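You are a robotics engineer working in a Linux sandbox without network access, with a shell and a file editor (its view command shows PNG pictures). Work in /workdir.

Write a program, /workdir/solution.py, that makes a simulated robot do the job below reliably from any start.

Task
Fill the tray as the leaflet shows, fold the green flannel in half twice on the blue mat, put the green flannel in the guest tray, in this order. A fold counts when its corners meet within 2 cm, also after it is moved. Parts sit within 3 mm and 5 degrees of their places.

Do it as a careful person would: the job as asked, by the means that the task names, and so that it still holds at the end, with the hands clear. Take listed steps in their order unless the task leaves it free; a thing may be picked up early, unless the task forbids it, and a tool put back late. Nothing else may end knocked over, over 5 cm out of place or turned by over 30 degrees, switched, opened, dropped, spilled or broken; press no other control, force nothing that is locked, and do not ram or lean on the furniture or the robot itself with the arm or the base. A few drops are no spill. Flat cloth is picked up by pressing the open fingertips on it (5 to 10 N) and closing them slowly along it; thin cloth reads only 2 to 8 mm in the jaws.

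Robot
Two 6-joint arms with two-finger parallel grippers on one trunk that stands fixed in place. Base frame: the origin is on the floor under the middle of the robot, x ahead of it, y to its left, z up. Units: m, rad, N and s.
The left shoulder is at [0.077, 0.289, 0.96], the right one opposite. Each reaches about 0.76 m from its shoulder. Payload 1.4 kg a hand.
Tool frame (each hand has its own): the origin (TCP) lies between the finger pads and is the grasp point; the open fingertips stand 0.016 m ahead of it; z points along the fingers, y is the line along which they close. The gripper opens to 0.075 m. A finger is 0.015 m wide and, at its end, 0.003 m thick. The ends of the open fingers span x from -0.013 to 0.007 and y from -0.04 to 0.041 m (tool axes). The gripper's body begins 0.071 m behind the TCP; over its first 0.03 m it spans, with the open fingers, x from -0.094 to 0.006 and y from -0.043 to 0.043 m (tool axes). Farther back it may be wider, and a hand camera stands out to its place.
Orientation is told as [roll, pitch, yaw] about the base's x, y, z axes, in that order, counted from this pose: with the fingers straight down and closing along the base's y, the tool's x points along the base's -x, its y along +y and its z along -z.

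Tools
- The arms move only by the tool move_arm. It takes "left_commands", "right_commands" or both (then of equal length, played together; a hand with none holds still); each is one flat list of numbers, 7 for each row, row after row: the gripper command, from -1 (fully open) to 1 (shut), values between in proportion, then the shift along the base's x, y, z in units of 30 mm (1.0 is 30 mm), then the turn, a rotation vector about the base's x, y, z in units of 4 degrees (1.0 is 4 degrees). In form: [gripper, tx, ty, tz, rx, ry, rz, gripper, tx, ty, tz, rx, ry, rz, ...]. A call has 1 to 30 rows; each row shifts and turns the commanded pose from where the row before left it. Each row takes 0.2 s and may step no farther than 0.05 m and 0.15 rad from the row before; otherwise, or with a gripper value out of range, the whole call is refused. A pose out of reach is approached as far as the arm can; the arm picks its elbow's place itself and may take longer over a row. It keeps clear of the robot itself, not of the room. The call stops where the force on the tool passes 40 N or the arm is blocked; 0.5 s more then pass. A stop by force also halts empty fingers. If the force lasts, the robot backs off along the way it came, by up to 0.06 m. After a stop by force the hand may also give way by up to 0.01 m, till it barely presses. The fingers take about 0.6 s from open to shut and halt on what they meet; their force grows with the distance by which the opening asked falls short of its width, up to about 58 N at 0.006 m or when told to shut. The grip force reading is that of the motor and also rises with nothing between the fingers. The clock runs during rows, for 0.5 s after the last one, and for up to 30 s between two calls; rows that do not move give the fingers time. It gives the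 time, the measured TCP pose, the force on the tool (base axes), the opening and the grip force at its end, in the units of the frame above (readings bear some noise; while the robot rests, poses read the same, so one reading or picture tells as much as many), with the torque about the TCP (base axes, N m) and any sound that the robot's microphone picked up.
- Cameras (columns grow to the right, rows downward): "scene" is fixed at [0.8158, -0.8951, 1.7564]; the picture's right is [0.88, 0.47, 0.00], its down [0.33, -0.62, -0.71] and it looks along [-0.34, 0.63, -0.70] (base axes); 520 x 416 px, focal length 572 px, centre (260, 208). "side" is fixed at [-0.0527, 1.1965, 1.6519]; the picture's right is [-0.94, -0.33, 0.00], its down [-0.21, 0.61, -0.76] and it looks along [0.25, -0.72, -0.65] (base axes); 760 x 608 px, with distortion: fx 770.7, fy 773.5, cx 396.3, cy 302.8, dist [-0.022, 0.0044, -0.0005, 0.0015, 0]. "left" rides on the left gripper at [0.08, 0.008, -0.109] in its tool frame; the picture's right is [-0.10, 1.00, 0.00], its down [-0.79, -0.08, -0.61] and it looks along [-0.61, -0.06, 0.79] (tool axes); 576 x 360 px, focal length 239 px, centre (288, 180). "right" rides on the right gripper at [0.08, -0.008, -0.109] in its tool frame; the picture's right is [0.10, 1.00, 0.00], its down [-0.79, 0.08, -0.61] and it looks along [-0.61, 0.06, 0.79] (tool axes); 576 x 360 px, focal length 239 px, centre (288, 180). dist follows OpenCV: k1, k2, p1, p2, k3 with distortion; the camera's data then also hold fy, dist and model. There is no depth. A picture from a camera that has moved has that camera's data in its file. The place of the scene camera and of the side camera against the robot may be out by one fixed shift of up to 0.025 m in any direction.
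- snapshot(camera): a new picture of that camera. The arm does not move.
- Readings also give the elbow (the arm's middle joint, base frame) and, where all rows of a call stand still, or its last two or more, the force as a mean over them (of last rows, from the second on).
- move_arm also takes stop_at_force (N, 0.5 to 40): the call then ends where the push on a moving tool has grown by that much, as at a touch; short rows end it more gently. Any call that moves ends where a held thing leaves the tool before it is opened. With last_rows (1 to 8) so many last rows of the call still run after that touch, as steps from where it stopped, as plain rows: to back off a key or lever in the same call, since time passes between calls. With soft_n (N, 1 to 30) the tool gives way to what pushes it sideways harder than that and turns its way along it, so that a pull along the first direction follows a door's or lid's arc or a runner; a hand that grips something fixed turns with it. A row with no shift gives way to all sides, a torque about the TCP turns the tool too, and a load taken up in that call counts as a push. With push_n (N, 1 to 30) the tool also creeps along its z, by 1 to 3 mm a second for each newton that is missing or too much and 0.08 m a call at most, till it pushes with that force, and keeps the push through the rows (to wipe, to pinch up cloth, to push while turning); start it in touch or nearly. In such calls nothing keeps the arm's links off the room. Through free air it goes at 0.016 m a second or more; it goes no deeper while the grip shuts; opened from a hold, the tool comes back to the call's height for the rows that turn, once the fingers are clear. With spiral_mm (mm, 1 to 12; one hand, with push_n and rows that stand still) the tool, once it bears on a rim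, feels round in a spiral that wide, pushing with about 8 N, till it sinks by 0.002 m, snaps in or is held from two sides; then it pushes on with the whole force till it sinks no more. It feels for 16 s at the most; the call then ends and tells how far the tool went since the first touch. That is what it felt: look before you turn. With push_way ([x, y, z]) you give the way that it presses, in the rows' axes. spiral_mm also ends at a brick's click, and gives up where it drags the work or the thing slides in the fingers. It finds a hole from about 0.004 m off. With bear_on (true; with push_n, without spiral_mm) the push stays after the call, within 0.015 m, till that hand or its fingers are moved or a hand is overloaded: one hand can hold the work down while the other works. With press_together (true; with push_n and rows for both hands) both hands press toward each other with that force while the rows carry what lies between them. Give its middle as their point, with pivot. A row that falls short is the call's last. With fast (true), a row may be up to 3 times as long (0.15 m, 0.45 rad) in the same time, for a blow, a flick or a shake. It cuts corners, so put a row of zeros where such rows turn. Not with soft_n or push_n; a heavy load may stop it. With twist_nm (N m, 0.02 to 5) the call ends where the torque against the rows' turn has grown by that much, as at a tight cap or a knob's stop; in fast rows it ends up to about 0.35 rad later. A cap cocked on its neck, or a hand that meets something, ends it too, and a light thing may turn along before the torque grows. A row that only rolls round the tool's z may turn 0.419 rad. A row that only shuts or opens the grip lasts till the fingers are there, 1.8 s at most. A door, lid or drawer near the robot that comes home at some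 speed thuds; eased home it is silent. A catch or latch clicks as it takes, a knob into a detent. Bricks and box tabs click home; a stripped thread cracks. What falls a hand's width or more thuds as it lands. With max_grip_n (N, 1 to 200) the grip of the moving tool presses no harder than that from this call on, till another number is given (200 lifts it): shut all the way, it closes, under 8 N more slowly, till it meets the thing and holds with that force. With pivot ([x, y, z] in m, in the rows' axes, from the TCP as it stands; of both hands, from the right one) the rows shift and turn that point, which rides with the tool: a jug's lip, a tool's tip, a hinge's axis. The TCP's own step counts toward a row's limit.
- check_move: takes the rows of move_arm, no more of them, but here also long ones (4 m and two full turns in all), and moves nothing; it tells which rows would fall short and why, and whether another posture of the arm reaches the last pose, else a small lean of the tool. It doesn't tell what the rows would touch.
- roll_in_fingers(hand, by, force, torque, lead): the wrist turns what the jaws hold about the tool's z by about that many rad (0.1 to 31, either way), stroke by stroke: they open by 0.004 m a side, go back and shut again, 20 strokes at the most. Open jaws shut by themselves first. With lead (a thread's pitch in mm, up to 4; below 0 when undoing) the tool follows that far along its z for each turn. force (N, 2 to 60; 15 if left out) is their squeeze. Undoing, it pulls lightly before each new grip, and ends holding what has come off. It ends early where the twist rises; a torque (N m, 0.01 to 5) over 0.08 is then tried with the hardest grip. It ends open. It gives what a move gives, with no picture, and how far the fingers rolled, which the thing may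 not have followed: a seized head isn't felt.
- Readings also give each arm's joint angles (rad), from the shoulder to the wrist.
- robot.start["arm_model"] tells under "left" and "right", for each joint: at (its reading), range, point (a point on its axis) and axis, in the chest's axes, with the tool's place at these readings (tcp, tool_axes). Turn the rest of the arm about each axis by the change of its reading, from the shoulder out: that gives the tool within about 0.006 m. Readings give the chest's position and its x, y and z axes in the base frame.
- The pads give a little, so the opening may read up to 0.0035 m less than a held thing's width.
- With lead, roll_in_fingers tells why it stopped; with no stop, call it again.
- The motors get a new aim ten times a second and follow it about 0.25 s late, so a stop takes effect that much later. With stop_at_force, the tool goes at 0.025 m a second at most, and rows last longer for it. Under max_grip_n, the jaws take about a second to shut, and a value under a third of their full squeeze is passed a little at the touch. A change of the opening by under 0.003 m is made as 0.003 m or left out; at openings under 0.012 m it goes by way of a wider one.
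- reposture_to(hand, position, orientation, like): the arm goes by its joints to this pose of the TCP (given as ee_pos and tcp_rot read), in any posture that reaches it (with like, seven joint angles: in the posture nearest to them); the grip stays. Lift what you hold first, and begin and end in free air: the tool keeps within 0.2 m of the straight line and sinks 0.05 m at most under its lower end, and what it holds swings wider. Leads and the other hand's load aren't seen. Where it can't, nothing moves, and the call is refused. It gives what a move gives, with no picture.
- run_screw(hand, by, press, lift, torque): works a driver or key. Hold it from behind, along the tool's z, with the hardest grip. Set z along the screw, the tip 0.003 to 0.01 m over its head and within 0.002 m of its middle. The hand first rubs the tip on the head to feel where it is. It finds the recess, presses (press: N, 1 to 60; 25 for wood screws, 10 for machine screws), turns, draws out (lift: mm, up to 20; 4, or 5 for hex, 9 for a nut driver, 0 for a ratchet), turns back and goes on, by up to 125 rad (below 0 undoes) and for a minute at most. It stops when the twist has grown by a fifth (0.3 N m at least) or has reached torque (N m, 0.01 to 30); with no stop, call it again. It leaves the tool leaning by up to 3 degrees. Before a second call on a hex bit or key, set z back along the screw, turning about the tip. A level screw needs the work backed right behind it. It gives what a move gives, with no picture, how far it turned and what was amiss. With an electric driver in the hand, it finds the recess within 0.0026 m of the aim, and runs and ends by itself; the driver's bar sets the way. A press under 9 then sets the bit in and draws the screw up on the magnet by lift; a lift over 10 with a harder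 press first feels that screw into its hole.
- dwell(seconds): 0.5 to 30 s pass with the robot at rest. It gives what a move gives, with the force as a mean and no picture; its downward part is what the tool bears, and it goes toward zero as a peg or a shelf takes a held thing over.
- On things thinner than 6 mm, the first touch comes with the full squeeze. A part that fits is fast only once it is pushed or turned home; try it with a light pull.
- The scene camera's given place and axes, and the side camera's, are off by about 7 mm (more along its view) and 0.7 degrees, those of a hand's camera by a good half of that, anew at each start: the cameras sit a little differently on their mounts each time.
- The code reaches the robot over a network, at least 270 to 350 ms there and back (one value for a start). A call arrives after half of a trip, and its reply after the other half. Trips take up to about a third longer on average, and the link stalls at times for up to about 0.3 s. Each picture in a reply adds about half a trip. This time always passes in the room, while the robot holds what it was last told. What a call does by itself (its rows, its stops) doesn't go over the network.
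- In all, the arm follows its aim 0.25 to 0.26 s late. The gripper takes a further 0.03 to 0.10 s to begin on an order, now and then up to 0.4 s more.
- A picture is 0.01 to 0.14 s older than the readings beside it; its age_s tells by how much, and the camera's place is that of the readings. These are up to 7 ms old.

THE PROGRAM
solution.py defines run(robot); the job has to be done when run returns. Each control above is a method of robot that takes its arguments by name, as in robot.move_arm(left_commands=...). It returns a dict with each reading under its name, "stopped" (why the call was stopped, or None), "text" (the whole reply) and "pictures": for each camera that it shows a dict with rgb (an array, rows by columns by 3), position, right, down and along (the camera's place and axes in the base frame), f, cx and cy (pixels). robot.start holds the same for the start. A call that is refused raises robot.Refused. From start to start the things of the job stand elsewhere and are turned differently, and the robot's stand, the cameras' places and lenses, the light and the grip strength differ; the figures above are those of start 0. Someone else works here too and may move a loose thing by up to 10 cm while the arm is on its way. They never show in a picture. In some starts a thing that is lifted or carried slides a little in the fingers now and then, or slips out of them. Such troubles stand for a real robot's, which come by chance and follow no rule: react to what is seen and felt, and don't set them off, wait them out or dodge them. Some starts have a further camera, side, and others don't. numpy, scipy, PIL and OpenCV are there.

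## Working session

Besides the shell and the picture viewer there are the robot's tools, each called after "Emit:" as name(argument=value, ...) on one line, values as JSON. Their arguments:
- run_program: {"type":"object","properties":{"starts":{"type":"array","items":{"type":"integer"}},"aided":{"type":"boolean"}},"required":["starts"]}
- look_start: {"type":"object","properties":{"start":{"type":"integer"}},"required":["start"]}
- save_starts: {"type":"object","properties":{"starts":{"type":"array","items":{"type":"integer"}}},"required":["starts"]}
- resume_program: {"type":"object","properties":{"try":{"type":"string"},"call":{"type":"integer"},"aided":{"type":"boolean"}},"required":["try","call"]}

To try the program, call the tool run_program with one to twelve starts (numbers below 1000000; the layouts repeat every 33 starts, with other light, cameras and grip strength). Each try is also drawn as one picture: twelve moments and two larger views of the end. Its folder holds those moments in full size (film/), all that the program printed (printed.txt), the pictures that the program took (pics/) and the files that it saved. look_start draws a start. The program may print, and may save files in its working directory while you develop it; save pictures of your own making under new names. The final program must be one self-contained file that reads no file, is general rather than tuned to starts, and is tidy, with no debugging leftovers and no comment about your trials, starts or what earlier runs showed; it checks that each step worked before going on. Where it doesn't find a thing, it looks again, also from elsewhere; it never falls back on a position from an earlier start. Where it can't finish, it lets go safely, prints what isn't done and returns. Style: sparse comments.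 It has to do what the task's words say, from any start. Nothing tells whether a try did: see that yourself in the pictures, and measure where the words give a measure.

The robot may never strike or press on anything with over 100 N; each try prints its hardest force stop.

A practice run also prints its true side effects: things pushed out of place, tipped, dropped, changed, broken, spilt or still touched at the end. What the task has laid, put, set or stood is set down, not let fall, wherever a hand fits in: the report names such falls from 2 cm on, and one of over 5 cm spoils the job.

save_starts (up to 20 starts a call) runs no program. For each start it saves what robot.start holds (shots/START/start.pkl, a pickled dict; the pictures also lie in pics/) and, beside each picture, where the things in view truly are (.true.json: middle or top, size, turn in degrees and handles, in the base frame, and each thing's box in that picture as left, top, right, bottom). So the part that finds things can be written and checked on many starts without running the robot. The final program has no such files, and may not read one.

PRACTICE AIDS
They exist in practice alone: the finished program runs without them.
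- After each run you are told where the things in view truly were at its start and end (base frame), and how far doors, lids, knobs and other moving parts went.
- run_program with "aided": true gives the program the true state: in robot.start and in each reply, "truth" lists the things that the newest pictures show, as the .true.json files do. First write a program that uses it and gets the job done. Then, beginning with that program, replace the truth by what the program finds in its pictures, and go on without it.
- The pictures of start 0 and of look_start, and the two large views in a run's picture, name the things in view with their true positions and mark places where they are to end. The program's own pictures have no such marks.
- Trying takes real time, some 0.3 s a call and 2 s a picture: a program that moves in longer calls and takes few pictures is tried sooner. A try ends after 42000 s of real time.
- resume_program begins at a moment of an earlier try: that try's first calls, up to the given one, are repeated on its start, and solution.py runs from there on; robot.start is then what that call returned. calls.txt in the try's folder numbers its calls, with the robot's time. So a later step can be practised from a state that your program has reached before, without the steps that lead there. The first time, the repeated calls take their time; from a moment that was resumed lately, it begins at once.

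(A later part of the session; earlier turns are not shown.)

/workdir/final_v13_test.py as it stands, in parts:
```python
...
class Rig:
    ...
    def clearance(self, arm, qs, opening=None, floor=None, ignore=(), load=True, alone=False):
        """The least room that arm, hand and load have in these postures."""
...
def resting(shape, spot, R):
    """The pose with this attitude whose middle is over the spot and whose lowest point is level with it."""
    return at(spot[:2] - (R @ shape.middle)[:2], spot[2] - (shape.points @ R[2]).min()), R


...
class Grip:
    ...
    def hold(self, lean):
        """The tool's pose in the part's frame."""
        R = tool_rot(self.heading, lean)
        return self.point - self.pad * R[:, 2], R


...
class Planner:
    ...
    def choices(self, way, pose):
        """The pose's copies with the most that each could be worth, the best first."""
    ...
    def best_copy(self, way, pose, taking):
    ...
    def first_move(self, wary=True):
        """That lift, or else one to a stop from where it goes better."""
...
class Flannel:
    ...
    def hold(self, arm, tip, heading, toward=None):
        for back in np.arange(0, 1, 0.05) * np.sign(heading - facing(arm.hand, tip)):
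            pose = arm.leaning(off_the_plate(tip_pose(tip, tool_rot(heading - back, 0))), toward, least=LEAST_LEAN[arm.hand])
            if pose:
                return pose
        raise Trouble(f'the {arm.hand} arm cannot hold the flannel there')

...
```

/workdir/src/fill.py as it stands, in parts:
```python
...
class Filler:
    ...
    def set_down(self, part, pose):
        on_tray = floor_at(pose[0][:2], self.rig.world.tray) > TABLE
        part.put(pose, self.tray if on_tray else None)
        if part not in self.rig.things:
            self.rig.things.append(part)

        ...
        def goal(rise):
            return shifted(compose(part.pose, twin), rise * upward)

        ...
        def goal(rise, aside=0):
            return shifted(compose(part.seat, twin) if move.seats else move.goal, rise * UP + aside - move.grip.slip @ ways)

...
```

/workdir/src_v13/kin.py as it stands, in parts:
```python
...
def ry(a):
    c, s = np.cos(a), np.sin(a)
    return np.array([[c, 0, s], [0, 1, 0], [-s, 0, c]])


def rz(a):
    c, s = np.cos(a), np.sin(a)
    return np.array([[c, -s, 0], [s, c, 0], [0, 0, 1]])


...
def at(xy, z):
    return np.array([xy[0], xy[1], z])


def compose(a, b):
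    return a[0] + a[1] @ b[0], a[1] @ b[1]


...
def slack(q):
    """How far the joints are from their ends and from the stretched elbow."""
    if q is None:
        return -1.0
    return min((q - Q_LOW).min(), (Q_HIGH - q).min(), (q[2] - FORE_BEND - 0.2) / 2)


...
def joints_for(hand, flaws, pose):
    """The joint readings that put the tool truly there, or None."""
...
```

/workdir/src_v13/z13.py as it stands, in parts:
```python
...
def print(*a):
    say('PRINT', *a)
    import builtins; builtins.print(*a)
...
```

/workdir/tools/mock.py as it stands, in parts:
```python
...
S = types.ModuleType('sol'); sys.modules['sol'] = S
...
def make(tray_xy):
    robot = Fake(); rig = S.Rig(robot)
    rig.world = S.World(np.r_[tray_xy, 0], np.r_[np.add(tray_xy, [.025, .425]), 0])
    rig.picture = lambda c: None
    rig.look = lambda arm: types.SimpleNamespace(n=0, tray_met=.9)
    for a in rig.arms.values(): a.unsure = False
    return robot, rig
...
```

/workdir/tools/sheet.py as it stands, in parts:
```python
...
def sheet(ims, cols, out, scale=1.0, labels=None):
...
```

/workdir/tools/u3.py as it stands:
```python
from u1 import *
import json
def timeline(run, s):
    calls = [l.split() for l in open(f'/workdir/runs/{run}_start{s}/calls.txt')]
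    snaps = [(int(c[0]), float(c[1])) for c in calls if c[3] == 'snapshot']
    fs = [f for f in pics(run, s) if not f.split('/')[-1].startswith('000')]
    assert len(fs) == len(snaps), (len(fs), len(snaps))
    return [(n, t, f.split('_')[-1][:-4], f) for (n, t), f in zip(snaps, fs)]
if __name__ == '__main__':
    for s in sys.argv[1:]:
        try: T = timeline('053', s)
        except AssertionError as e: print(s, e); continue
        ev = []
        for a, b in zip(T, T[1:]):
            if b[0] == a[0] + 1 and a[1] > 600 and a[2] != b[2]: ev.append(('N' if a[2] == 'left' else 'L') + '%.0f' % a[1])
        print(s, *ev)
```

```bash
cd /workdir/tools; cat > m7.py <<'E'
from mock import *
import time
np.set_printoptions(precision=3, suppress=True)
robot, rig = make((.505, -.1)); f = S.Filler(rig); rig.lowest, rig.heap = S.ABOVE_PARTS, .05
for p in f.parts[:4]: f.set_down(p, p.seat); p.seated = True
pot, dish, candle, soap, lid = f.parts[4:]
for p, xy in ((dish, (.369, -.289)), (candle, (.706, -.375)), (soap, (.467, -.291)), (lid, (.424, -.379))): f.set_down(p, (S.at(xy, .74), np.eye(3)))
f.set_down(pot, S.resting(S.POT, np.array([.632, -.289, .74]), S.rz(-.2) @ S.ry(np.pi / 2)))
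t = time.time(); P = S.Planner(rig, pot); m = P.first_move(); print(m and (m.arm.hand, m.lean, m.merit, m.goal[0]), time.time() - t)
for way in P.ways:
    if way[0].hand == 'right':
        ch = P.choices(way, pot.pose)
        if ch[0][0] > 0:
            tool = S.compose(ch[0][1], way[1].hold(way[2])); arm = way[0]; q = arm.joints_for(tool)
            print(way[2], round(ch[0][0], 2), tool[1][:, 2], 'slack %.2f' % S.slack(q), q is not None and S.slack(q) > -.1 and (round(rig.clearance(arm, [q], .066, S.TABLE, (pot, pot.host), False), 4)), P.best_copy(way, pot.pose, True)[0])
E
python m7.py; sed -n 100,182p ../src/kin.py
```

```text
('right', np.float64(2.1), np.float64(0.7741909473840034), array([ 0.461, -0.079,  0.772])) 14.46446943283081
0.4 0.55 [-0.903  0.183 -0.389] slack -1.00 False 0.0
0.5 0.58 [-0.86   0.174 -0.479] slack -1.00 False 0.0
0.6 0.61 [-0.809  0.164 -0.565] slack -1.00 False 0.0
0.7 0.63 [-0.75   0.152 -0.644] slack -1.00 False 0.0
0.8 0.66 [-0.683  0.138 -0.717] slack -1.00 False 0.0
0.9 0.69 [-0.609  0.123 -0.783] slack -1.00 False 0.0
1.0 0.72 [-0.53   0.107 -0.841] slack -1.00 False 0.0
1.1 0.75 [-0.445  0.09  -0.891] slack -1.00 False 0.0
1.2 0.78 [-0.355  0.072 -0.932] slack -1.00 False 0.0
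1.3 0.81 [-0.262  0.053 -0.964] slack -1.00 False 0.0
1.4 0.84 [-0.167  0.034 -0.985] slack -1.00 False 0.0
1.5 0.87 [-0.069  0.014 -0.997] slack -1.00 False 0.0
1.6 0.9 [ 0.029 -0.006 -1.   ] slack -1.00 False 0.0
1.7 0.93 [ 0.126 -0.026 -0.992] slack -1.00 False 0.0
1.8 0.96 [ 0.223 -0.045 -0.974] slack -1.00 False 0.0
1.9 0.97 [ 0.317 -0.064 -0.946] slack -1.00 False 0.0
2.0 0.94 [ 0.408 -0.083 -0.909] slack 0.17 0.0142 0.7419168342571768
2.1 0.91 [ 0.495 -0.1   -0.863] slack 0.31 0.0141 0.9110877509852272
2.2 0.88 [ 0.577 -0.117 -0.808] slack 0.42 0.014 0.88171455085587
2.3 0.85 [ 0.653 -0.132 -0.746] slack 0.50 0.014 0.8523443165109047


def flat_pose(xy_yaw):
    return at(xy_yaw, TABLE), rz(xy_yaw[2])


# ---------------------------------------------------------------- arms

DOWN = np.diag([-1.0, 1.0, -1.0])
SIDE = {'left': 1.0, 'right': -1.0}
Q_LOW = np.array([-2.583, -1.536, 0.035, -1.536, 0.035, -2.059])
Q_HIGH = np.array([3.019, 2.059, 3.054, 1.536, 3.107, 2.059])
UPPER, FORE, FORE_BEND, WRIST = 0.264, np.hypot(0.245, 0.06), np.arctan2(0.06, 0.245), 0.074
TCP_FROM_WRIST = np.array([0.044, 0.0, 0.1663])
LINK_MASS = np.array([1.5, 1.0, 0.47, 0.4, 0.6])
JOINT_STIFFNESS = np.array([130.0, 78.0, 135.0, 24.0, 50.0, 20.0])
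JAW = 0.075
TIP = 0.016


def tool_rot(heading, lean, spin=0.0):
    """Fingers down, leaning forward along the heading, then spun about their own line."""
    return rz(heading) @ ry(-lean) @ rz(spin) @ DOWN


def tip_of(pose):
    return pose[0] + TIP * pose[1][:, 2]


def tip_pose(tip, R):
    return np.asarray(tip, float) - TIP * R[:, 2], R


def arm_base(hand):
    return np.array([0.06, 0.3 * SIDE[hand], 0.96])


def chain(hand, q):
    s = -SIDE[hand]
    R1 = rz(s * q[0])
    shoulder = arm_base(hand) + 0.02 * R1[:, 0]
    elbow = shoulder + UPPER * (R1 @ ry(q[1]))[:, 2]
    wrist = elbow + FORE * (R1 @ ry(q[1] + q[2] - FORE_BEND))[:, 2]
    R4 = R1 @ ry(q[1] + q[2] + q[3] - np.pi)
    centre = wrist - WRIST * R4[:, 2]
    R5 = R4 @ rx(-s * (q[4] - np.pi / 2))
    R = R5 @ rz(-s * q[5]) @ DOWN
    points = np.array([arm_base(hand), shoulder, elbow, wrist, centre, centre])
    axes = np.array([s * UP, R1[:, 1], R1[:, 1], R1[:, 1], -s * R4[:, 0], -s * R5[:, 2]])
    return (centre + R @ TCP_FROM_WRIST, R), points, axes


def fk(hand, q):
    return chain(hand, q)[0]


def ik(hand, pose):
    p, R = pose
    s = -SIDE[hand]
    c = p - R @ TCP_FROM_WRIST - arm_base(hand)
    yaw = bearing(c)
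    M = rz(-yaw) @ R @ DOWN
    side = -np.arcsin(min(1.0, max(-1.0, M[1, 2])))
    pitch = np.arctan2(M[0, 2], M[2, 2])
    spin = np.arctan2(M[1, 0], M[1, 1])
    r = np.hypot(c[0], c[1]) - 0.02 + WRIST * np.sin(pitch)
    z = c[2] + WRIST * np.cos(pitch)
    bend = (r * r + z * z - UPPER ** 2 - FORE ** 2) / (2 * UPPER * FORE)
    if abs(bend) > 1:
        return None
    bend = np.arccos(bend)
    lift = np.arctan2(r, z) - np.arctan2(FORE * np.sin(bend), UPPER + FORE * np.cos(bend))
    elbow = bend + FORE_BEND
    return np.array([s * yaw, lift, elbow, wrap(pitch + np.pi - lift - elbow), np.pi / 2 - s * side, -s * spin])


def slack(q):
    """How far the joints are from their ends and from the stretched elbow."""
    if q is None:
        return -1.0
    return min((q - Q_LOW).min(), (Q_HIGH - q).min(), (q[2] - FORE_BEND - 0.2) / 2)
```

```bash
cd /workdir/tools; cat u5.py; cat u1.py | head -30; sed -n 140,278p ../src/world.py; cat ../src/dev.py; cat > w8.py <<'E'
from env import *
from u3 import *
run, s = sys.argv[1:3]; want = list(map(int, sys.argv[3:]))
T = [(n, f) for n, t, c, f in timeline(run, s) if n in want]
sheet([cv2.imread(f)[..., ::-1].copy() for n, f in T], 3, '/workdir/v/a.png', 1, [str(n) for n, f in T])
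E
python w8.py 058 232 228 230 232 255 257 260 281 286 288
```

```text
# offline replay of the judge on an unaided run: u5.py RUN starts...
from u3 import *
import types, pickle
S = types.ModuleType('sol'); sys.modules['sol'] = S
exec(compile(open('/workdir/runs/053_start200/solution.py').read(), 'sol.py', 'exec'), S.__dict__)
def pic(f):
    d = json.load(open(f[:-4] + '.json')); d['rgb'] = cv2.imread(f)[..., ::-1]; return d
class Replay:
    def __init__(s, run, start):
        s.start = pickle.load(open(f'/workdir/shots/{start}/start.pkl', 'rb')); s.T = timeline(run, start)
        rig = s.rig = S.Rig(s)
        fixed = [S.View(pic(f)) for n, t, c, f in s.T[:2] if c not in S.SIDE]
        scans = [(S.scan_table(v, False, (0.45, 0.0), (0.25, 0.3)), S.scan_table(v, True, (0.47, 0.35), (0.25, 0.4))) for v in fixed]
        (tray, _), (mat, _) = max(scans, key=lambda scan: scan[0][1] + scan[1][1]); rig.world = S.World(tray, mat)
        for k, e in enumerate(s.T[len(fixed):len(fixed) + 10]):
            v = s.view(e, False); arm = rig.arms[e[2]]
            if k % 5 == 0: arm.mount = S.fit_mount([v, S.View(s.start['pictures'][e[2]])], arm.given_mount)
            rig.place_view(v)
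        fx = S.Fixtures(rig.world)
        for part in S.kit(fx): part.put(part.seat, fx); rig.things.append(part)
    def snapshot(s, camera): return dict(pictures={camera: s.now})
    def view(s, e, place=True):
        s.now = pic(e[3]); arm = s.rig.arms[e[2]]
        arm.read = S.compose(S.View(s.now).given, S.invert(arm.given_mount)); q = S.ik(arm.hand, arm.read)
        arm.sense = np.sign(q - arm.q); arm.q = q; arm.opening = S.JAW
        v = s.rig.picture(e[2])
        return s.rig.place_view(v) if place else v
if __name__ == '__main__':
    from r053 import D
    out = {}
    for st in sys.argv[2:]:
        R = Replay(sys.argv[1], st); rig = R.rig; rig.world.tray_may_move(0.003)
        V = [R.view(e) for e in R.T[-14:]]
        near = [v for v in V[-4:] if v.pose[0][2] < 1.03]
        C, (x, y, yaw), *_ = D[int(st)]
        C = S.carry(S.flat_pose(rig.world.tray), (np.array(C) - [x, y, .74]) @ S.rz(np.radians(yaw + 90)) + S.at(S.BAY, 0)); C = C[np.argsort(C[:, 2])]
        k = len(V) - len(near)
        quad = np.roll(S.Outline(rig.world, V[k - 2:k], 0.022).quad(), 1, 0); inward = S.unit(quad[2] - quad[0])
        draws = S.layer_corners(near, quad[0], inward, .748, 2); X = draws[..., :2]; gaps = S.norm(X[:, :, None] - X[:, None]).max((1, 2)) * 1e3
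        M = draws.mean(0); o = S.at(quad[0], .748)
        print(st, len(near), 'true %.1f est %.1f P20 %.2f P19 %.2f P18 %.2f' % (S.norm(C[:, None, :2] - C[:, :2]).max() * 1e3, np.median(gaps), (gaps < 20).mean(), (gaps < 19).mean(), (gaps < 18).mean()), (S.sides_of(quad) * 1e3).round(), '\n    est', ((M - o) * 1e3).round().tolist(), 'sd', (S.norm(X.std(0)) * 1e3).round(1), '\n   true', ((C - o) * 1e3).round().tolist(), flush=True)
        out[st] = dict(views=[dict(rgb=v.rgb, mask=v.free, pose=v.pose, focal=v.focal, centre=v.centre) for v in near], C=C, quad=quad)
    pickle.dump(out, open(f'/workdir/net/ends_{sys.argv[1]}.pkl', 'wb'))
import sys, glob, cv2, numpy as np
from sheet import sheet
def pics(run, s):
    fs = sorted(glob.glob(f'/workdir/runs/{run}_start{s}/pics/*.png'), key=lambda f: int(f.split('/')[-1].split('_')[0]))
    return fs
if __name__ == '__main__':
    ims, labs = [], []
    for s in sys.argv[3:]:
        for f in pics(sys.argv[1], s)[-int(sys.argv[2]):]:
            im = cv2.imread(f)[..., ::-1]; ims.append(cv2.resize(im, (576, 360))); labs.append(s + ' ' + f.split('/')[-1])
    sheet(ims, 3, '/workdir/v/a.png', 1, labs); print(labs)
        for reach in reaches:
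            seen = expected_edges(view, nudged(pose, x), tray + x[6:9], mat + x[9:])
            if len(seen[0]) < 15:
                break
            found = find_edges(view, *seen, reach)
            for scale in (reach / 2, reach / 3, reach / 4):
                miss, J = edge_misfit(view, nudged(pose, x), tray + x[6:9], mat + x[9:], found)
                weight = edge_weights(miss, scale)
                x = x + np.linalg.solve(J.T * weight @ J + info, J.T @ (weight * miss) - info @ x)
        else:
            close = np.abs(miss) < 0.6
            merit = close.sum() - 0.2 * len(seen[0]) - x @ info @ x
            if best is None or merit > best[0]:
                best = merit, x, tuple(a[np.abs(miss) < 1.2] for a in found), seen[0], found[0][close]
    return best and best[1:]


def likely_guesses(view, pose, tray, mat, spread, chosen, normals, blur):
    keep = EDGE_KIND[chosen] != FOOT
    chosen, normals = chosen[keep][::2], normals[keep][::2]
    points = placed_edges(tray, mat, chosen)[0]
    slope = np.dstack([slopes(np.log(view.light), blur), slopes(1.5 * view.blue, blur)]) * view.free[..., None]
    rng = np.random.default_rng(0)
    xs = rng.multivariate_normal(np.zeros(12), 1.3 * spread, 4000)
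    for narrowing in (0.3, 0.15, None):
        moves = np.where(ON_MAT[chosen, None], xs[:, None, 9:11], xs[:, None, 6:8])
        offsets = points + np.pad(moves, ((0, 0), (0, 0), (0, 1))) - (pose[0] + xs[:, None, :3])
        c = offsets @ (Rot.from_rotvec(xs[:, 3:6]).as_matrix() @ pose[1])
        uv = c[..., :2] / np.maximum(c[..., 2:], 1e-3) * view.focal + view.centre
        g = sample(slope, uv)
        g = (np.where(ON_MAT[chosen, None], g[..., 2:], g[..., :2]) * normals).sum(-1)
        order = np.argsort(-(np.clip(g * blur, -0.05, 0.12) * view.sees(uv)).sum(1))
        if narrowing:
            xs = np.repeat(xs[order[:60]], 40, 0) + narrowing * rng.multivariate_normal(np.zeros(12), spread, 2400)
    picked = []
    for k in order[:400]:
        if len(picked) < 5 and all(norm(uv[k] - uv[j]).mean() > 5 for j in picked):
            picked.append(k)
    return list(xs[picked])


def met_enough(match, count, share):
    return len(match[3]) > max(count, share * len(match[2]))


class World:
    """The arms' flaws and the places of mat and tray, fitted to all hand pictures so far."""

    JITTER = np.diag(np.repeat([0.0005, 0.0012], 3) ** 2)
    ASTRAY = np.diag([0.006, 0.006, 0.006, 0.012, 0.012, 0.012, 0.004, 0.004, 0.02, 1e-5, 1e-5, 1e-5]) ** 2
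    FLAWS = {'left': slice(0, 30), 'right': slice(30, 60)}

    def __init__(self, tray, mat):
        self.mean = np.r_[FLAW_MEAN, FLAW_MEAN, mat, tray]
        self.x = self.mean.copy()
        places = np.kron(np.ones((2, 2)), np.diag([0.02, 0.02, 0.015]) ** 2) + np.diag([0.005, 0.005, 0.015] * 2) ** 2
        self.prior = np.zeros((66, 66))
        self.prior[:60, :60], self.prior[60:, 60:] = np.diag(np.tile(FLAW_SPREAD, 2) ** -2), np.linalg.inv(places)
        self.spread = np.linalg.inv(self.prior)
        self.sightings = []

    @property
    def mat(self):
        return self.x[60:63]

    @property
    def tray(self):
        return self.x[-3:]

    def flaws(self, hand):
        return self.x[self.FLAWS[hand]]

    def tray_may_move(self, by, to=None):
        n = len(self.x)
        start = self.tray if to is None else to
        self.mean = np.r_[self.mean, self.mean[-3:] + start - self.tray]
        self.x = np.r_[self.x, start]
        self.prior = np.pad(self.prior, (0, 3))
        self.prior[n - 3:, n - 3:] += np.kron([[1, -1], [-1, 1]], np.diag(np.array([by, by, 4 * by]) ** -2.0))
        self.solve(1)

    def camera(self, view, tray_at):
        """A hand camera's pose as the fit has it, and the derivative of it, tray and mat by the state."""
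        tool, by_flaws = flawed(view.hand, self.flaws(view.hand), *view.state)
        pose = compose(tool, view.mount)
        by_flaws[:3] += cross(by_flaws[3:].T, pose[0] - tool[0]).T
        D = np.zeros((12, len(self.x)))
        D[:6, self.FLAWS[view.hand]] = by_flaws
        D[6:9, tray_at:tray_at + 3] = D[9:, 60:63] = np.eye(3)
        return pose, D

    def sight(self, view, solids):
        """Place a hand's view by the edges in it and learn from it; tells the share of the tray's edges that were met."""
        view.pose, D = self.camera(view, len(self.x) - 3)
        for points in solids:
            if view.local(points)[:, 2].min() > 0.01:
                view.free[view.hull(points, grow=3)] = 0
        known = D @ self.spread @ D.T
        match = match_edges(view, view.pose, self.tray, self.mat, known + np.pad(self.JITTER, (0, 6)))
        if match is None:
            return None
        if met_enough(match, 25, 0.33):
            self.learn(view, match, known + np.pad(self.JITTER, (0, 6)))
        elif len(match[2]) > 100:
            wider = match_edges(view, view.pose, self.tray, self.mat, known + self.ASTRAY)
            if wider and met_enough(wider, 60, 0.45):
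                match = wider
                self.tray_may_move(0.004)
                self.learn(view, match, known + self.ASTRAY)
        on_tray, met = ((~ON_MAT[edges]).sum() for edges in match[2:])
        return met / on_tray if on_tray > 60 else None

    def learn(self, view, match, spread):
        tray_at, x = len(self.x) - 3, match[0]
        self.x = self.x + self.spread @ self.camera(view, tray_at)[1].T @ np.linalg.solve(spread, x)
        own = gap(nudged(view.pose, x), self.camera(view, tray_at)[0])
        self.sightings.append([view.lens(), match[1], tray_at, own])
        self.solve(4 if len(self.sightings) < 15 else 2)
        view.pose = nudged(self.camera(view, tray_at)[0], self.sightings[-1][3])

    def solve(self, rounds):
        steady = np.linalg.inv(self.JITTER)
        for _ in range(rounds):
            H, g, backs = self.prior.copy(), self.prior @ (self.mean - self.x), []
            for view, found, tray_at, own in self.sightings:
                pose, D = self.camera(view, tray_at)
                miss, J = edge_misfit(view, nudged(pose, own), self.x[tray_at:tray_at + 3], self.mat, found)
                weight = edge_weights(miss, 0.5)
                A, b = J.T * weight @ J, J.T @ (weight * miss)
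                K = np.linalg.inv(A[:6, :6] + steady)
                alone = K @ (b[:6] - steady @ own)
                H += D.T @ (A - A[:, :6] @ K @ A[:6]) @ D
                g += D.T @ (b - A[:, :6] @ alone)
                backs.append((alone, K @ A[:6] @ D))
            self.spread = np.linalg.inv(H)
            step = self.spread @ g
            self.x = self.x + step
            for sighting, (alone, follow) in zip(self.sightings, backs):
                sighting[3] = sighting[3] + alone - follow @ step


# ---- development hooks
import pickle, time, traceback, atexit
np.set_printoptions(precision=4, suppress=True, linewidth=170)
LOG = []
def say(*a):
    with open('say.txt', 'a') as f: f.write(' '.join(map(str, (f'[{DEV["n"]} {DEV["t"]:.0f}s]',) + a)) + '\n')
DEV = dict(n=0, t=0.0, truth=None, views=0)
_call, _picture, _place = Rig.call, Rig.picture, Rig.place_view
def call_(self, control, **kw):
    r = _call(self, control, **kw); DEV['n'] += 1; DEV['t'] = r['t']; DEV['text'] = r['text']
    if r['stopped'] or 'out of reach' in r['text']:
        say('STOP', r['stopped'], [l for l in r['text'].split('\n') if 'reach' in l or 'sound' in l or 'heard' in l], {h: tip_of(a.pose).round(3) for h, a in self.arms.items() if a.grip > .9})
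    return r
class Spy:
    def __init__(s, robot): s.r = robot; s.start = robot.start; s.Refused = robot.Refused; DEV['truth'] = robot.start.get('truth')
    def __getattr__(s, n): return getattr(s.r, n)
    def snapshot(s, camera):
        r = s.r.snapshot(camera=camera); DEV['n'] += 1; DEV['truth'] = r.get('truth'); return r
def picture_(self, camera):
    v = _picture(self, camera); v.n = DEV['n']; v.truth = DEV['truth']; v.camera = camera
    if camera not in self.arms: keep(v)
    return v
def keep(v):
    d = {k: w for k, w in v.__dict__.items() if k not in ('colour', 'light', 'blue', 'rgb', 'free', 'hues', 'maps')}
    d['png'] = cv2.imencode('.png', v.rgb)[1]
    with open('views.pkl', 'ab') as f: pickle.dump(d, f)
def place_(self, v):
    _place(self, v); v.world = (self.world.tray.copy(), self.world.mat.copy()); v.cast = np.median(self.casts[v.camera], 0) if self.casts.get(v.camera) else np.zeros(2); keep(v); return v
Rig.call, Rig.picture, Rig.place_view = call_, picture_, place_
def true_of(name):
    return next((t for t in DEV['truth'] or [] if t['name'] == name and 'centre' in t), None)
_run = run
def run(robot):
    t = time.process_time()
    try: _run(Spy(robot))
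    except Exception:
        say(traceback.format_exc())
    say('cpu', time.process_time() - t)

def rebuild(name): return object.__new__(globals()[name])
class Saver(pickle.Pickler):
    def persistent_id(s, o):
        if isinstance(o, type) and globals().get(o.__name__) is o and o.__module__ == Rig.__module__: return o.__name__
        for n in ('TUBE', 'DISH', 'SOAP', 'POT', 'CANDLE', 'LID'):
            if o is globals().get(n, s): return n
        if isinstance(o, Spy): return 'robot'
def save_rig(rig, extra=None):
    with open(f'rig_{DEV["n"]}.pkl', 'wb') as f: Saver(f).dump((rig, extra, DEV['n']))
def load_rig(robot, path):
    u = type('U', (pickle.Unpickler,), {'persistent_load': lambda s, n: robot if n == 'robot' else globals()[n]})(open(path, 'rb'))
    rig, extra, DEV['n'] = u.load()
    return rig, extra
def mine(rig, p):
    """true point -> my frame"""
    t = DEV['tray']
    return np.asarray(p, float) + at(rig.world.tray[:2] - t[:2], 0)
```

View /workdir/v/a.png

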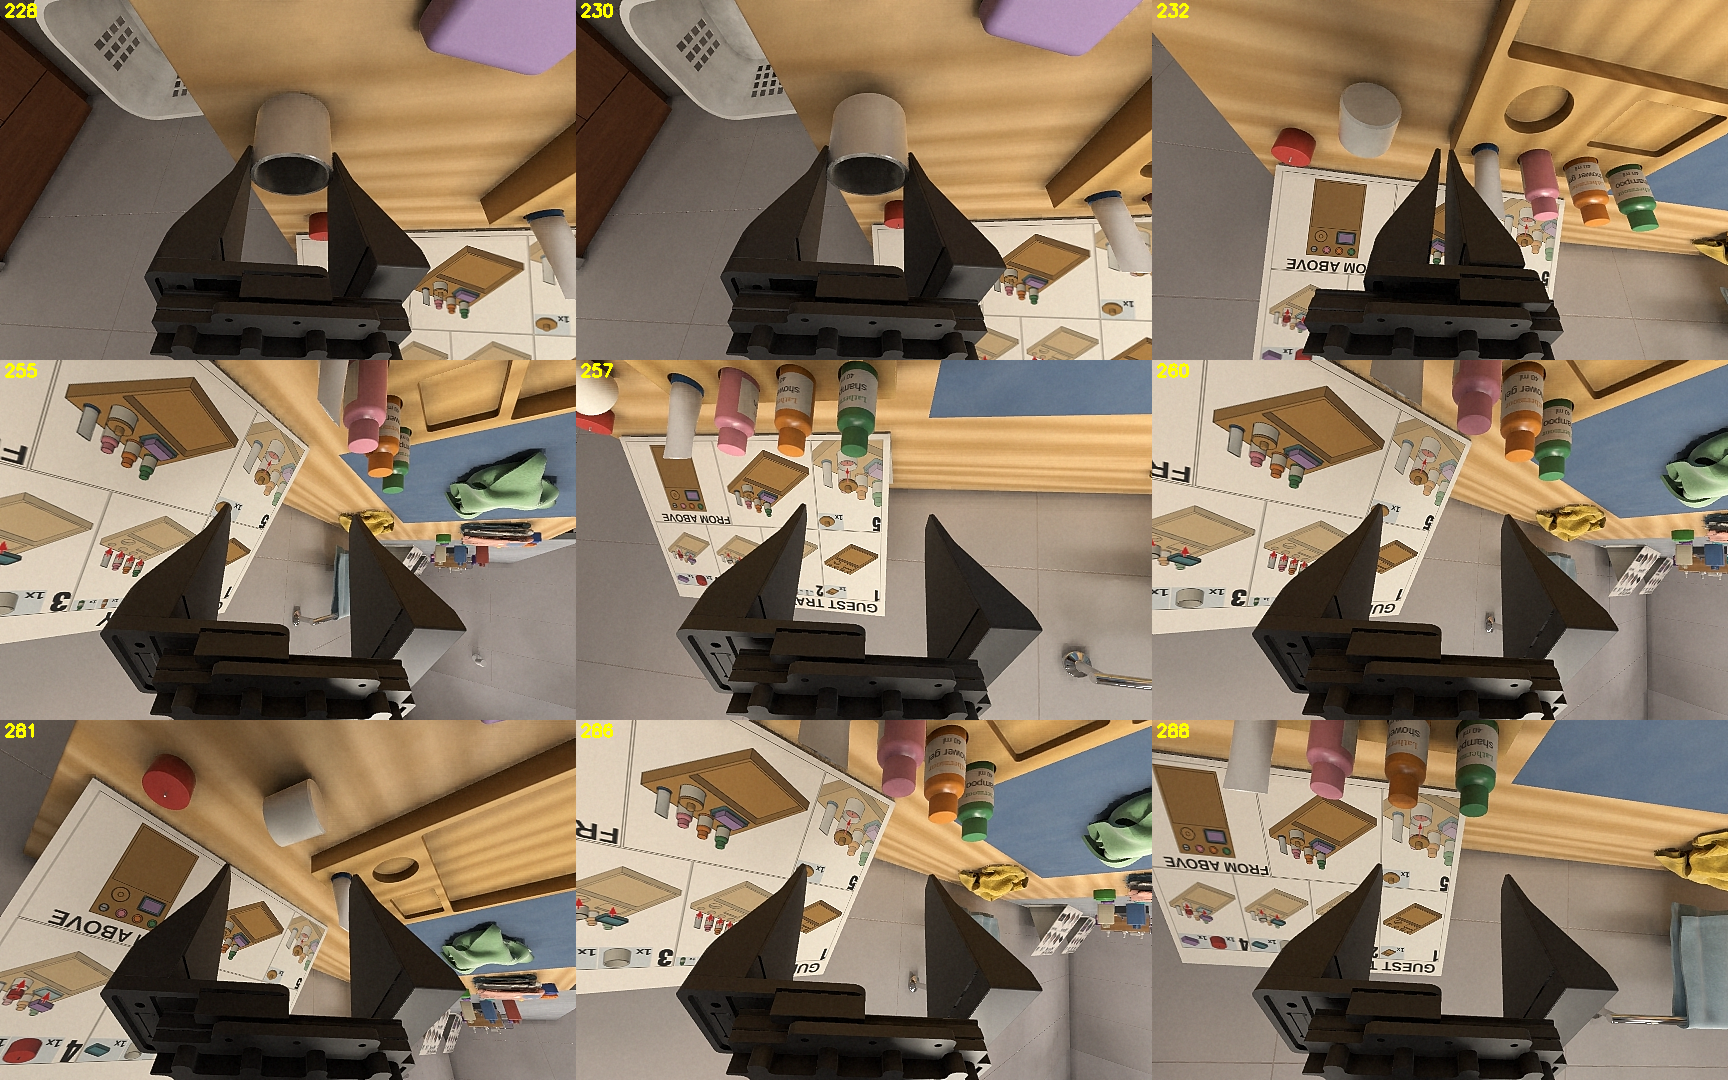

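Emit:
save_starts(starts=[232,235,238,239,241,244,247,250,253,256,259,262])

```text
shots/232: start.pkl, pics/000_scene.true.json, pics/000_right.true.json, pics/000_left.true.json, pics/000_side.true.json
shots/235: start.pkl, pics/000_scene.true.json, pics/000_right.true.json, pics/000_left.true.json, pics/000_side.true.json
shots/238: start.pkl, pics/000_scene.true.json, pics/000_right.true.json, pics/000_left.true.json, pics/000_side.true.json
shots/239: start.pkl, pics/000_scene.true.json, pics/000_right.true.json, pics/000_left.true.json, pics/000_side.true.json
shots/241: start.pkl, pics/000_scene.true.json, pics/000_right.true.json, pics/000_left.true.json, pics/000_side.true.json
shots/244: start.pkl, pics/000_scene.true.json, pics/000_right.true.json, pics/000_left.true.json, pics/000_side.true.json
shots/247: start.pkl, pics/000_scene.true.json, pics/000_right.true.json, pics/000_left.true.json, pics/000_side.true.json
shots/250: start.pkl, pics/000_scene.true.json, pics/000_right.true.json, pics/000_left.true.json, pics/000_side.true.json
shots/253: start.pkl, pics/000_scene.true.json, pics/000_right.true.json, pics/000_left.true.json, pics/000_side.true.json
shots/256: start.pkl, pics/000_scene.true.json, pics/000_right.true.json, pics/000_left.true.json, pics/000_side.true.json
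shots/259: start.pkl, pics/000_scene.true.json, pics/000_right.true.json, pics/000_left.true.json, pics/000_side.true.json
shots/262: start.pkl, pics/000_scene.true.json, pics/000_right.true.json, pics/000_left.true.json, pics/000_side.true.json
```

```bash
cd /workdir; cat src/judge.py; head -c 1500 tools/r053.py; ls tools/r0*; ls net | tr '\n' ' '
```

```text
# ---------------------------------------------------------------- seeing the corners of the layers

CROP, CROP_PIXEL = 96, 0.0011
NET_SHAPES = [(144, 12), (108, 12), (48, 24), (216, 24), (216, 24), (96, 32)] + [(288, 32)] * 4 + [(32, 96), (216, 24), (216, 24), (24, 16)]
# How high the corners lie, bottom layer first, and how much that varies.
LAYER_HEIGHTS = {1: ([0.004, 0.009, 0.009, 0.009], 0.004), 2: ([0.004, 0.009, 0.022, 0.03], [0.004, 0.008, 0.016, 0.016])}


def net_layers():
    data = lzma.decompress(base64.b85decode(''.join(NET_WEIGHTS.split())))
    for rows, columns in NET_SHAPES:
        scale, bias = np.frombuffer(data, np.float16, 2 * columns).reshape(2, -1).astype(np.float32)
        yield np.frombuffer(data, np.int8, rows * columns, 4 * columns).reshape(rows, -1) * scale, bias
        data = data[(rows + 4) * columns:]


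def corner_heat(features):
    """A small convolutional network: for each layer, the chance that its corner lies in each cell of 2 by 2 pixels."""
    layers = net_layers()

    def convolve(x, least=0.0):
        weights, bias = next(layers)
        x, size = np.maximum(x, least), len(x)
        if len(weights) > x.shape[2]:
            padded = np.pad(x, ((1, 1), (1, 1), (0, 0)))
            x = np.dstack([padded[i:i + size, j:j + size] for i in range(3) for j in range(3)])
        return x @ weights + bias

    def refine(x):
        return x + convolve(convolve(x))

    def halve(x):
        return np.dstack([x[i::2, j::2] for i in range(2) for j in range(2)])

    def double(x):
        return x.reshape(len(x), len(x), 2, 2, -1).swapaxes(1, 2).reshape(2 * len(x), 2 * len(x), -1)

    fine = refine(convolve(halve(convolve(convolve(halve(features), -np.inf)))))
    coarse = refine(refine(convolve(halve(fine))))
    return softmax(double(convolve(refine(fine + double(convolve(coarse))))), axis=(0, 1))


def corner_evidence(view, target, inward, points):
    """The log chance of each layer's corner at these points, from an upright crop of the view around the target."""
    eye, middle = view.pose[0], (CROP - 1) / 2
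    z = unit(target - eye)
    x = unit(cross(z, UP + 0.3 * at(inward, 0)))
    axes = np.array([x, cross(z, x)])
    uv = view.project(target + (np.dstack(np.meshgrid(np.arange(CROP), np.arange(CROP))) - middle) @ axes * CROP_PIXEL)
    logs, seen = np.log(sample(view.rgb, uv) + np.float32(10)), view.sees(uv, 0)
    green = logs[..., 1]
    features = np.dstack([2 * (green - green[seen].sum() / max(seen.sum(), 1)), 3 * (green[..., None] - logs[..., ::2]),
                          np.full_like(green, np.arccos(-z[2]) + 0.3)]) * seen[..., None]
    heat = (corner_heat(features) + corner_heat(features[:, ::-1])[:, ::-1]) / 2
    pixels = (points - eye) @ axes.T / ((points - eye) @ z)[..., None] * norm(target - eye) / CROP_PIXEL + middle
    return sample(np.log(heat + 1e-5).astype(np.float32), (pixels - 0.5) / 2)


def layer_corners(views, corner, inward, floor, folds):
    """Many draws of where the corners of the layers lie, by what the views show together."""
    target = at(corner + 0.008 * inward, floor + 0.014)
    spots, heights = target[:2] + np.mgrid[-0.042:0.043:0.0015, -0.042:0.043:0.0015].reshape(2, -1).T, np.arange(0.002, 0.064, 0.003)
    points = np.stack(np.broadcast_arrays(spots[:, :1], spots[:, 1:], floor + heights), -1)
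    usual, spread = LAYER_HEIGHTS[folds]
    logs = 0.6 * sum(corner_evidence(view, target, inward, points) for view in views)
    chances = softmax(logs - 0.5 * np.minimum(((heights[:, None] - usual) / spread) ** 2, 12), axis=(0, 1))
    dice = np.random.default_rng(0)
    return np.stack([dice.choice(points.reshape(-1, 3), 1500, p=p) for p in chances.reshape(-1, 4).T], 1)
import numpy as np
D = {
200: ([[0.267,0.021,0.755],[0.269,0.019,0.771],[0.28,0.016,0.773],[0.273,0.025,0.751]], (.348,-.05,-90), [(.544,.029),(.544,-.023),(.544,-.075),(.544,-.128),(.484,-.003),(.487,-.001),(.487,-.105),(.485,-.106),(.487,-.104)], (-91,-90,-90)),
203: ([[0.372,0.111,0.751],[0.388,0.118,0.756],[0.368,0.115,0.759],[0.38,0.121,0.768]], (.448,.05,-90), [(.644,.128),(.643,.075),(.643,.023),(.643,-.027),(.584,.1),(.586,.099),(.586,-.006),(.584,-.006),(.586,-.006)], (90,90,-90)),
206: ([[0.509,0.194,0.743],[0.571,0.443,0.759],[0.436,0.538,0.743],[0.47,0.443,0.758]], (.411,.055,-94), [(.611,.121),(.607,.07),(.604,.018),(.601,-.034),(.55,.096),(.55,.097),(.544,-.009),(.543,-.008),(.545,-.009)], (87,-94,-93)),
209: ([[0.211,0.108,0.752],[0.213,0.123,0.751],[0.215,0.124,0.761],[0.227,0.125,0.767]], (.298,.05,-90), [(.494,.129),(.493,.077),(.494,.025),(.494,-.027),(.437,.099),(.436,.099),(.437,-.005),(.436,-.005),(.437,-.006)], (89,-91,90)),
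212: ([[0.282,0.069,0.751],[0.287,0.062,0.756],[0.271,0.067,0.757],[0.279,0.065,0.765]], (.348,0,-90), [(.543,.079),(.545,.027),(.544,-.025),(.545,-.077),(.486,.047),(.487,.047),(.487,-.055),(.487,-.053),(.486,-.055)], (88,-90,-91)),
215: ([[0.313,0.114,0.767],[0.318,0.125,0.773],[0.317,0.128,0.751],[0.311,0.121,0.759]], (.398,.05,-90), [(.594,.128),(.594,.077),(.594,.025),(.593,-.027),(.536,.097),(.538,.097),(.535,-.005),(.533,-.005),(.536,-.005)], (-90,-90,89)),
218: ([[0.22,0.12,0.772],[0.214,0.119,0.768],[0.209,0.121,0.757],[0.2tools/r053.py
a.log a.pkl chk.py chk2.py common.py ends_053.pkl f0.log f0.pkl f1.log f1.pkl f3.py feat_h1_051.pkl feat_h1_052.pkl feat_k2_051.pkl feat_k_052.pkl fuse.py fuse2.py g0.log g0.pkl g1.log g1.pkl g2.log g2.pkl gall.log gall.pkl gen1.log gen2.log go1.sh go2.sh h1.log h1.pkl heat_a.pkl heat_g#.pkl heat_h1.pkl heat_s.pkl j1.py j2.py j3.py j4.py j4a.log j4b.log j5.py j6.py k.log k.pkl k2.log k2.pkl model.py p.log p.pkl pack.py real_045.pkl real_048.pkl real_051.pkl real_052.pkl real_s047.pkl real_s048.pkl real_s049.pkl real_s051.pkl real_s052.pkl s.log s.pkl s1.py still.py syn_11_0.npz syn_11_1.npz syn_11_10.npz syn_11_11.npz syn_11_12.npz syn_11_13.npz syn_11_2.npz syn_11_3.npz syn_11_4.npz syn_11_5.npz syn_11_6.npz syn_11_7.npz syn_11_8.npz syn_11_9.npz synth.py train.py v1.py vol_a_051.pkl vol_a_052.pkl vol_a_053.pkl vol_h1_051.pkl vol_h1_052.pkl vol_h1_053.pkl vol_k2_051.pkl vol_k2_053.pkl vol_k_052.pkl vol_k_053.pkl vol_p_053.pkl weights_k.py 
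```

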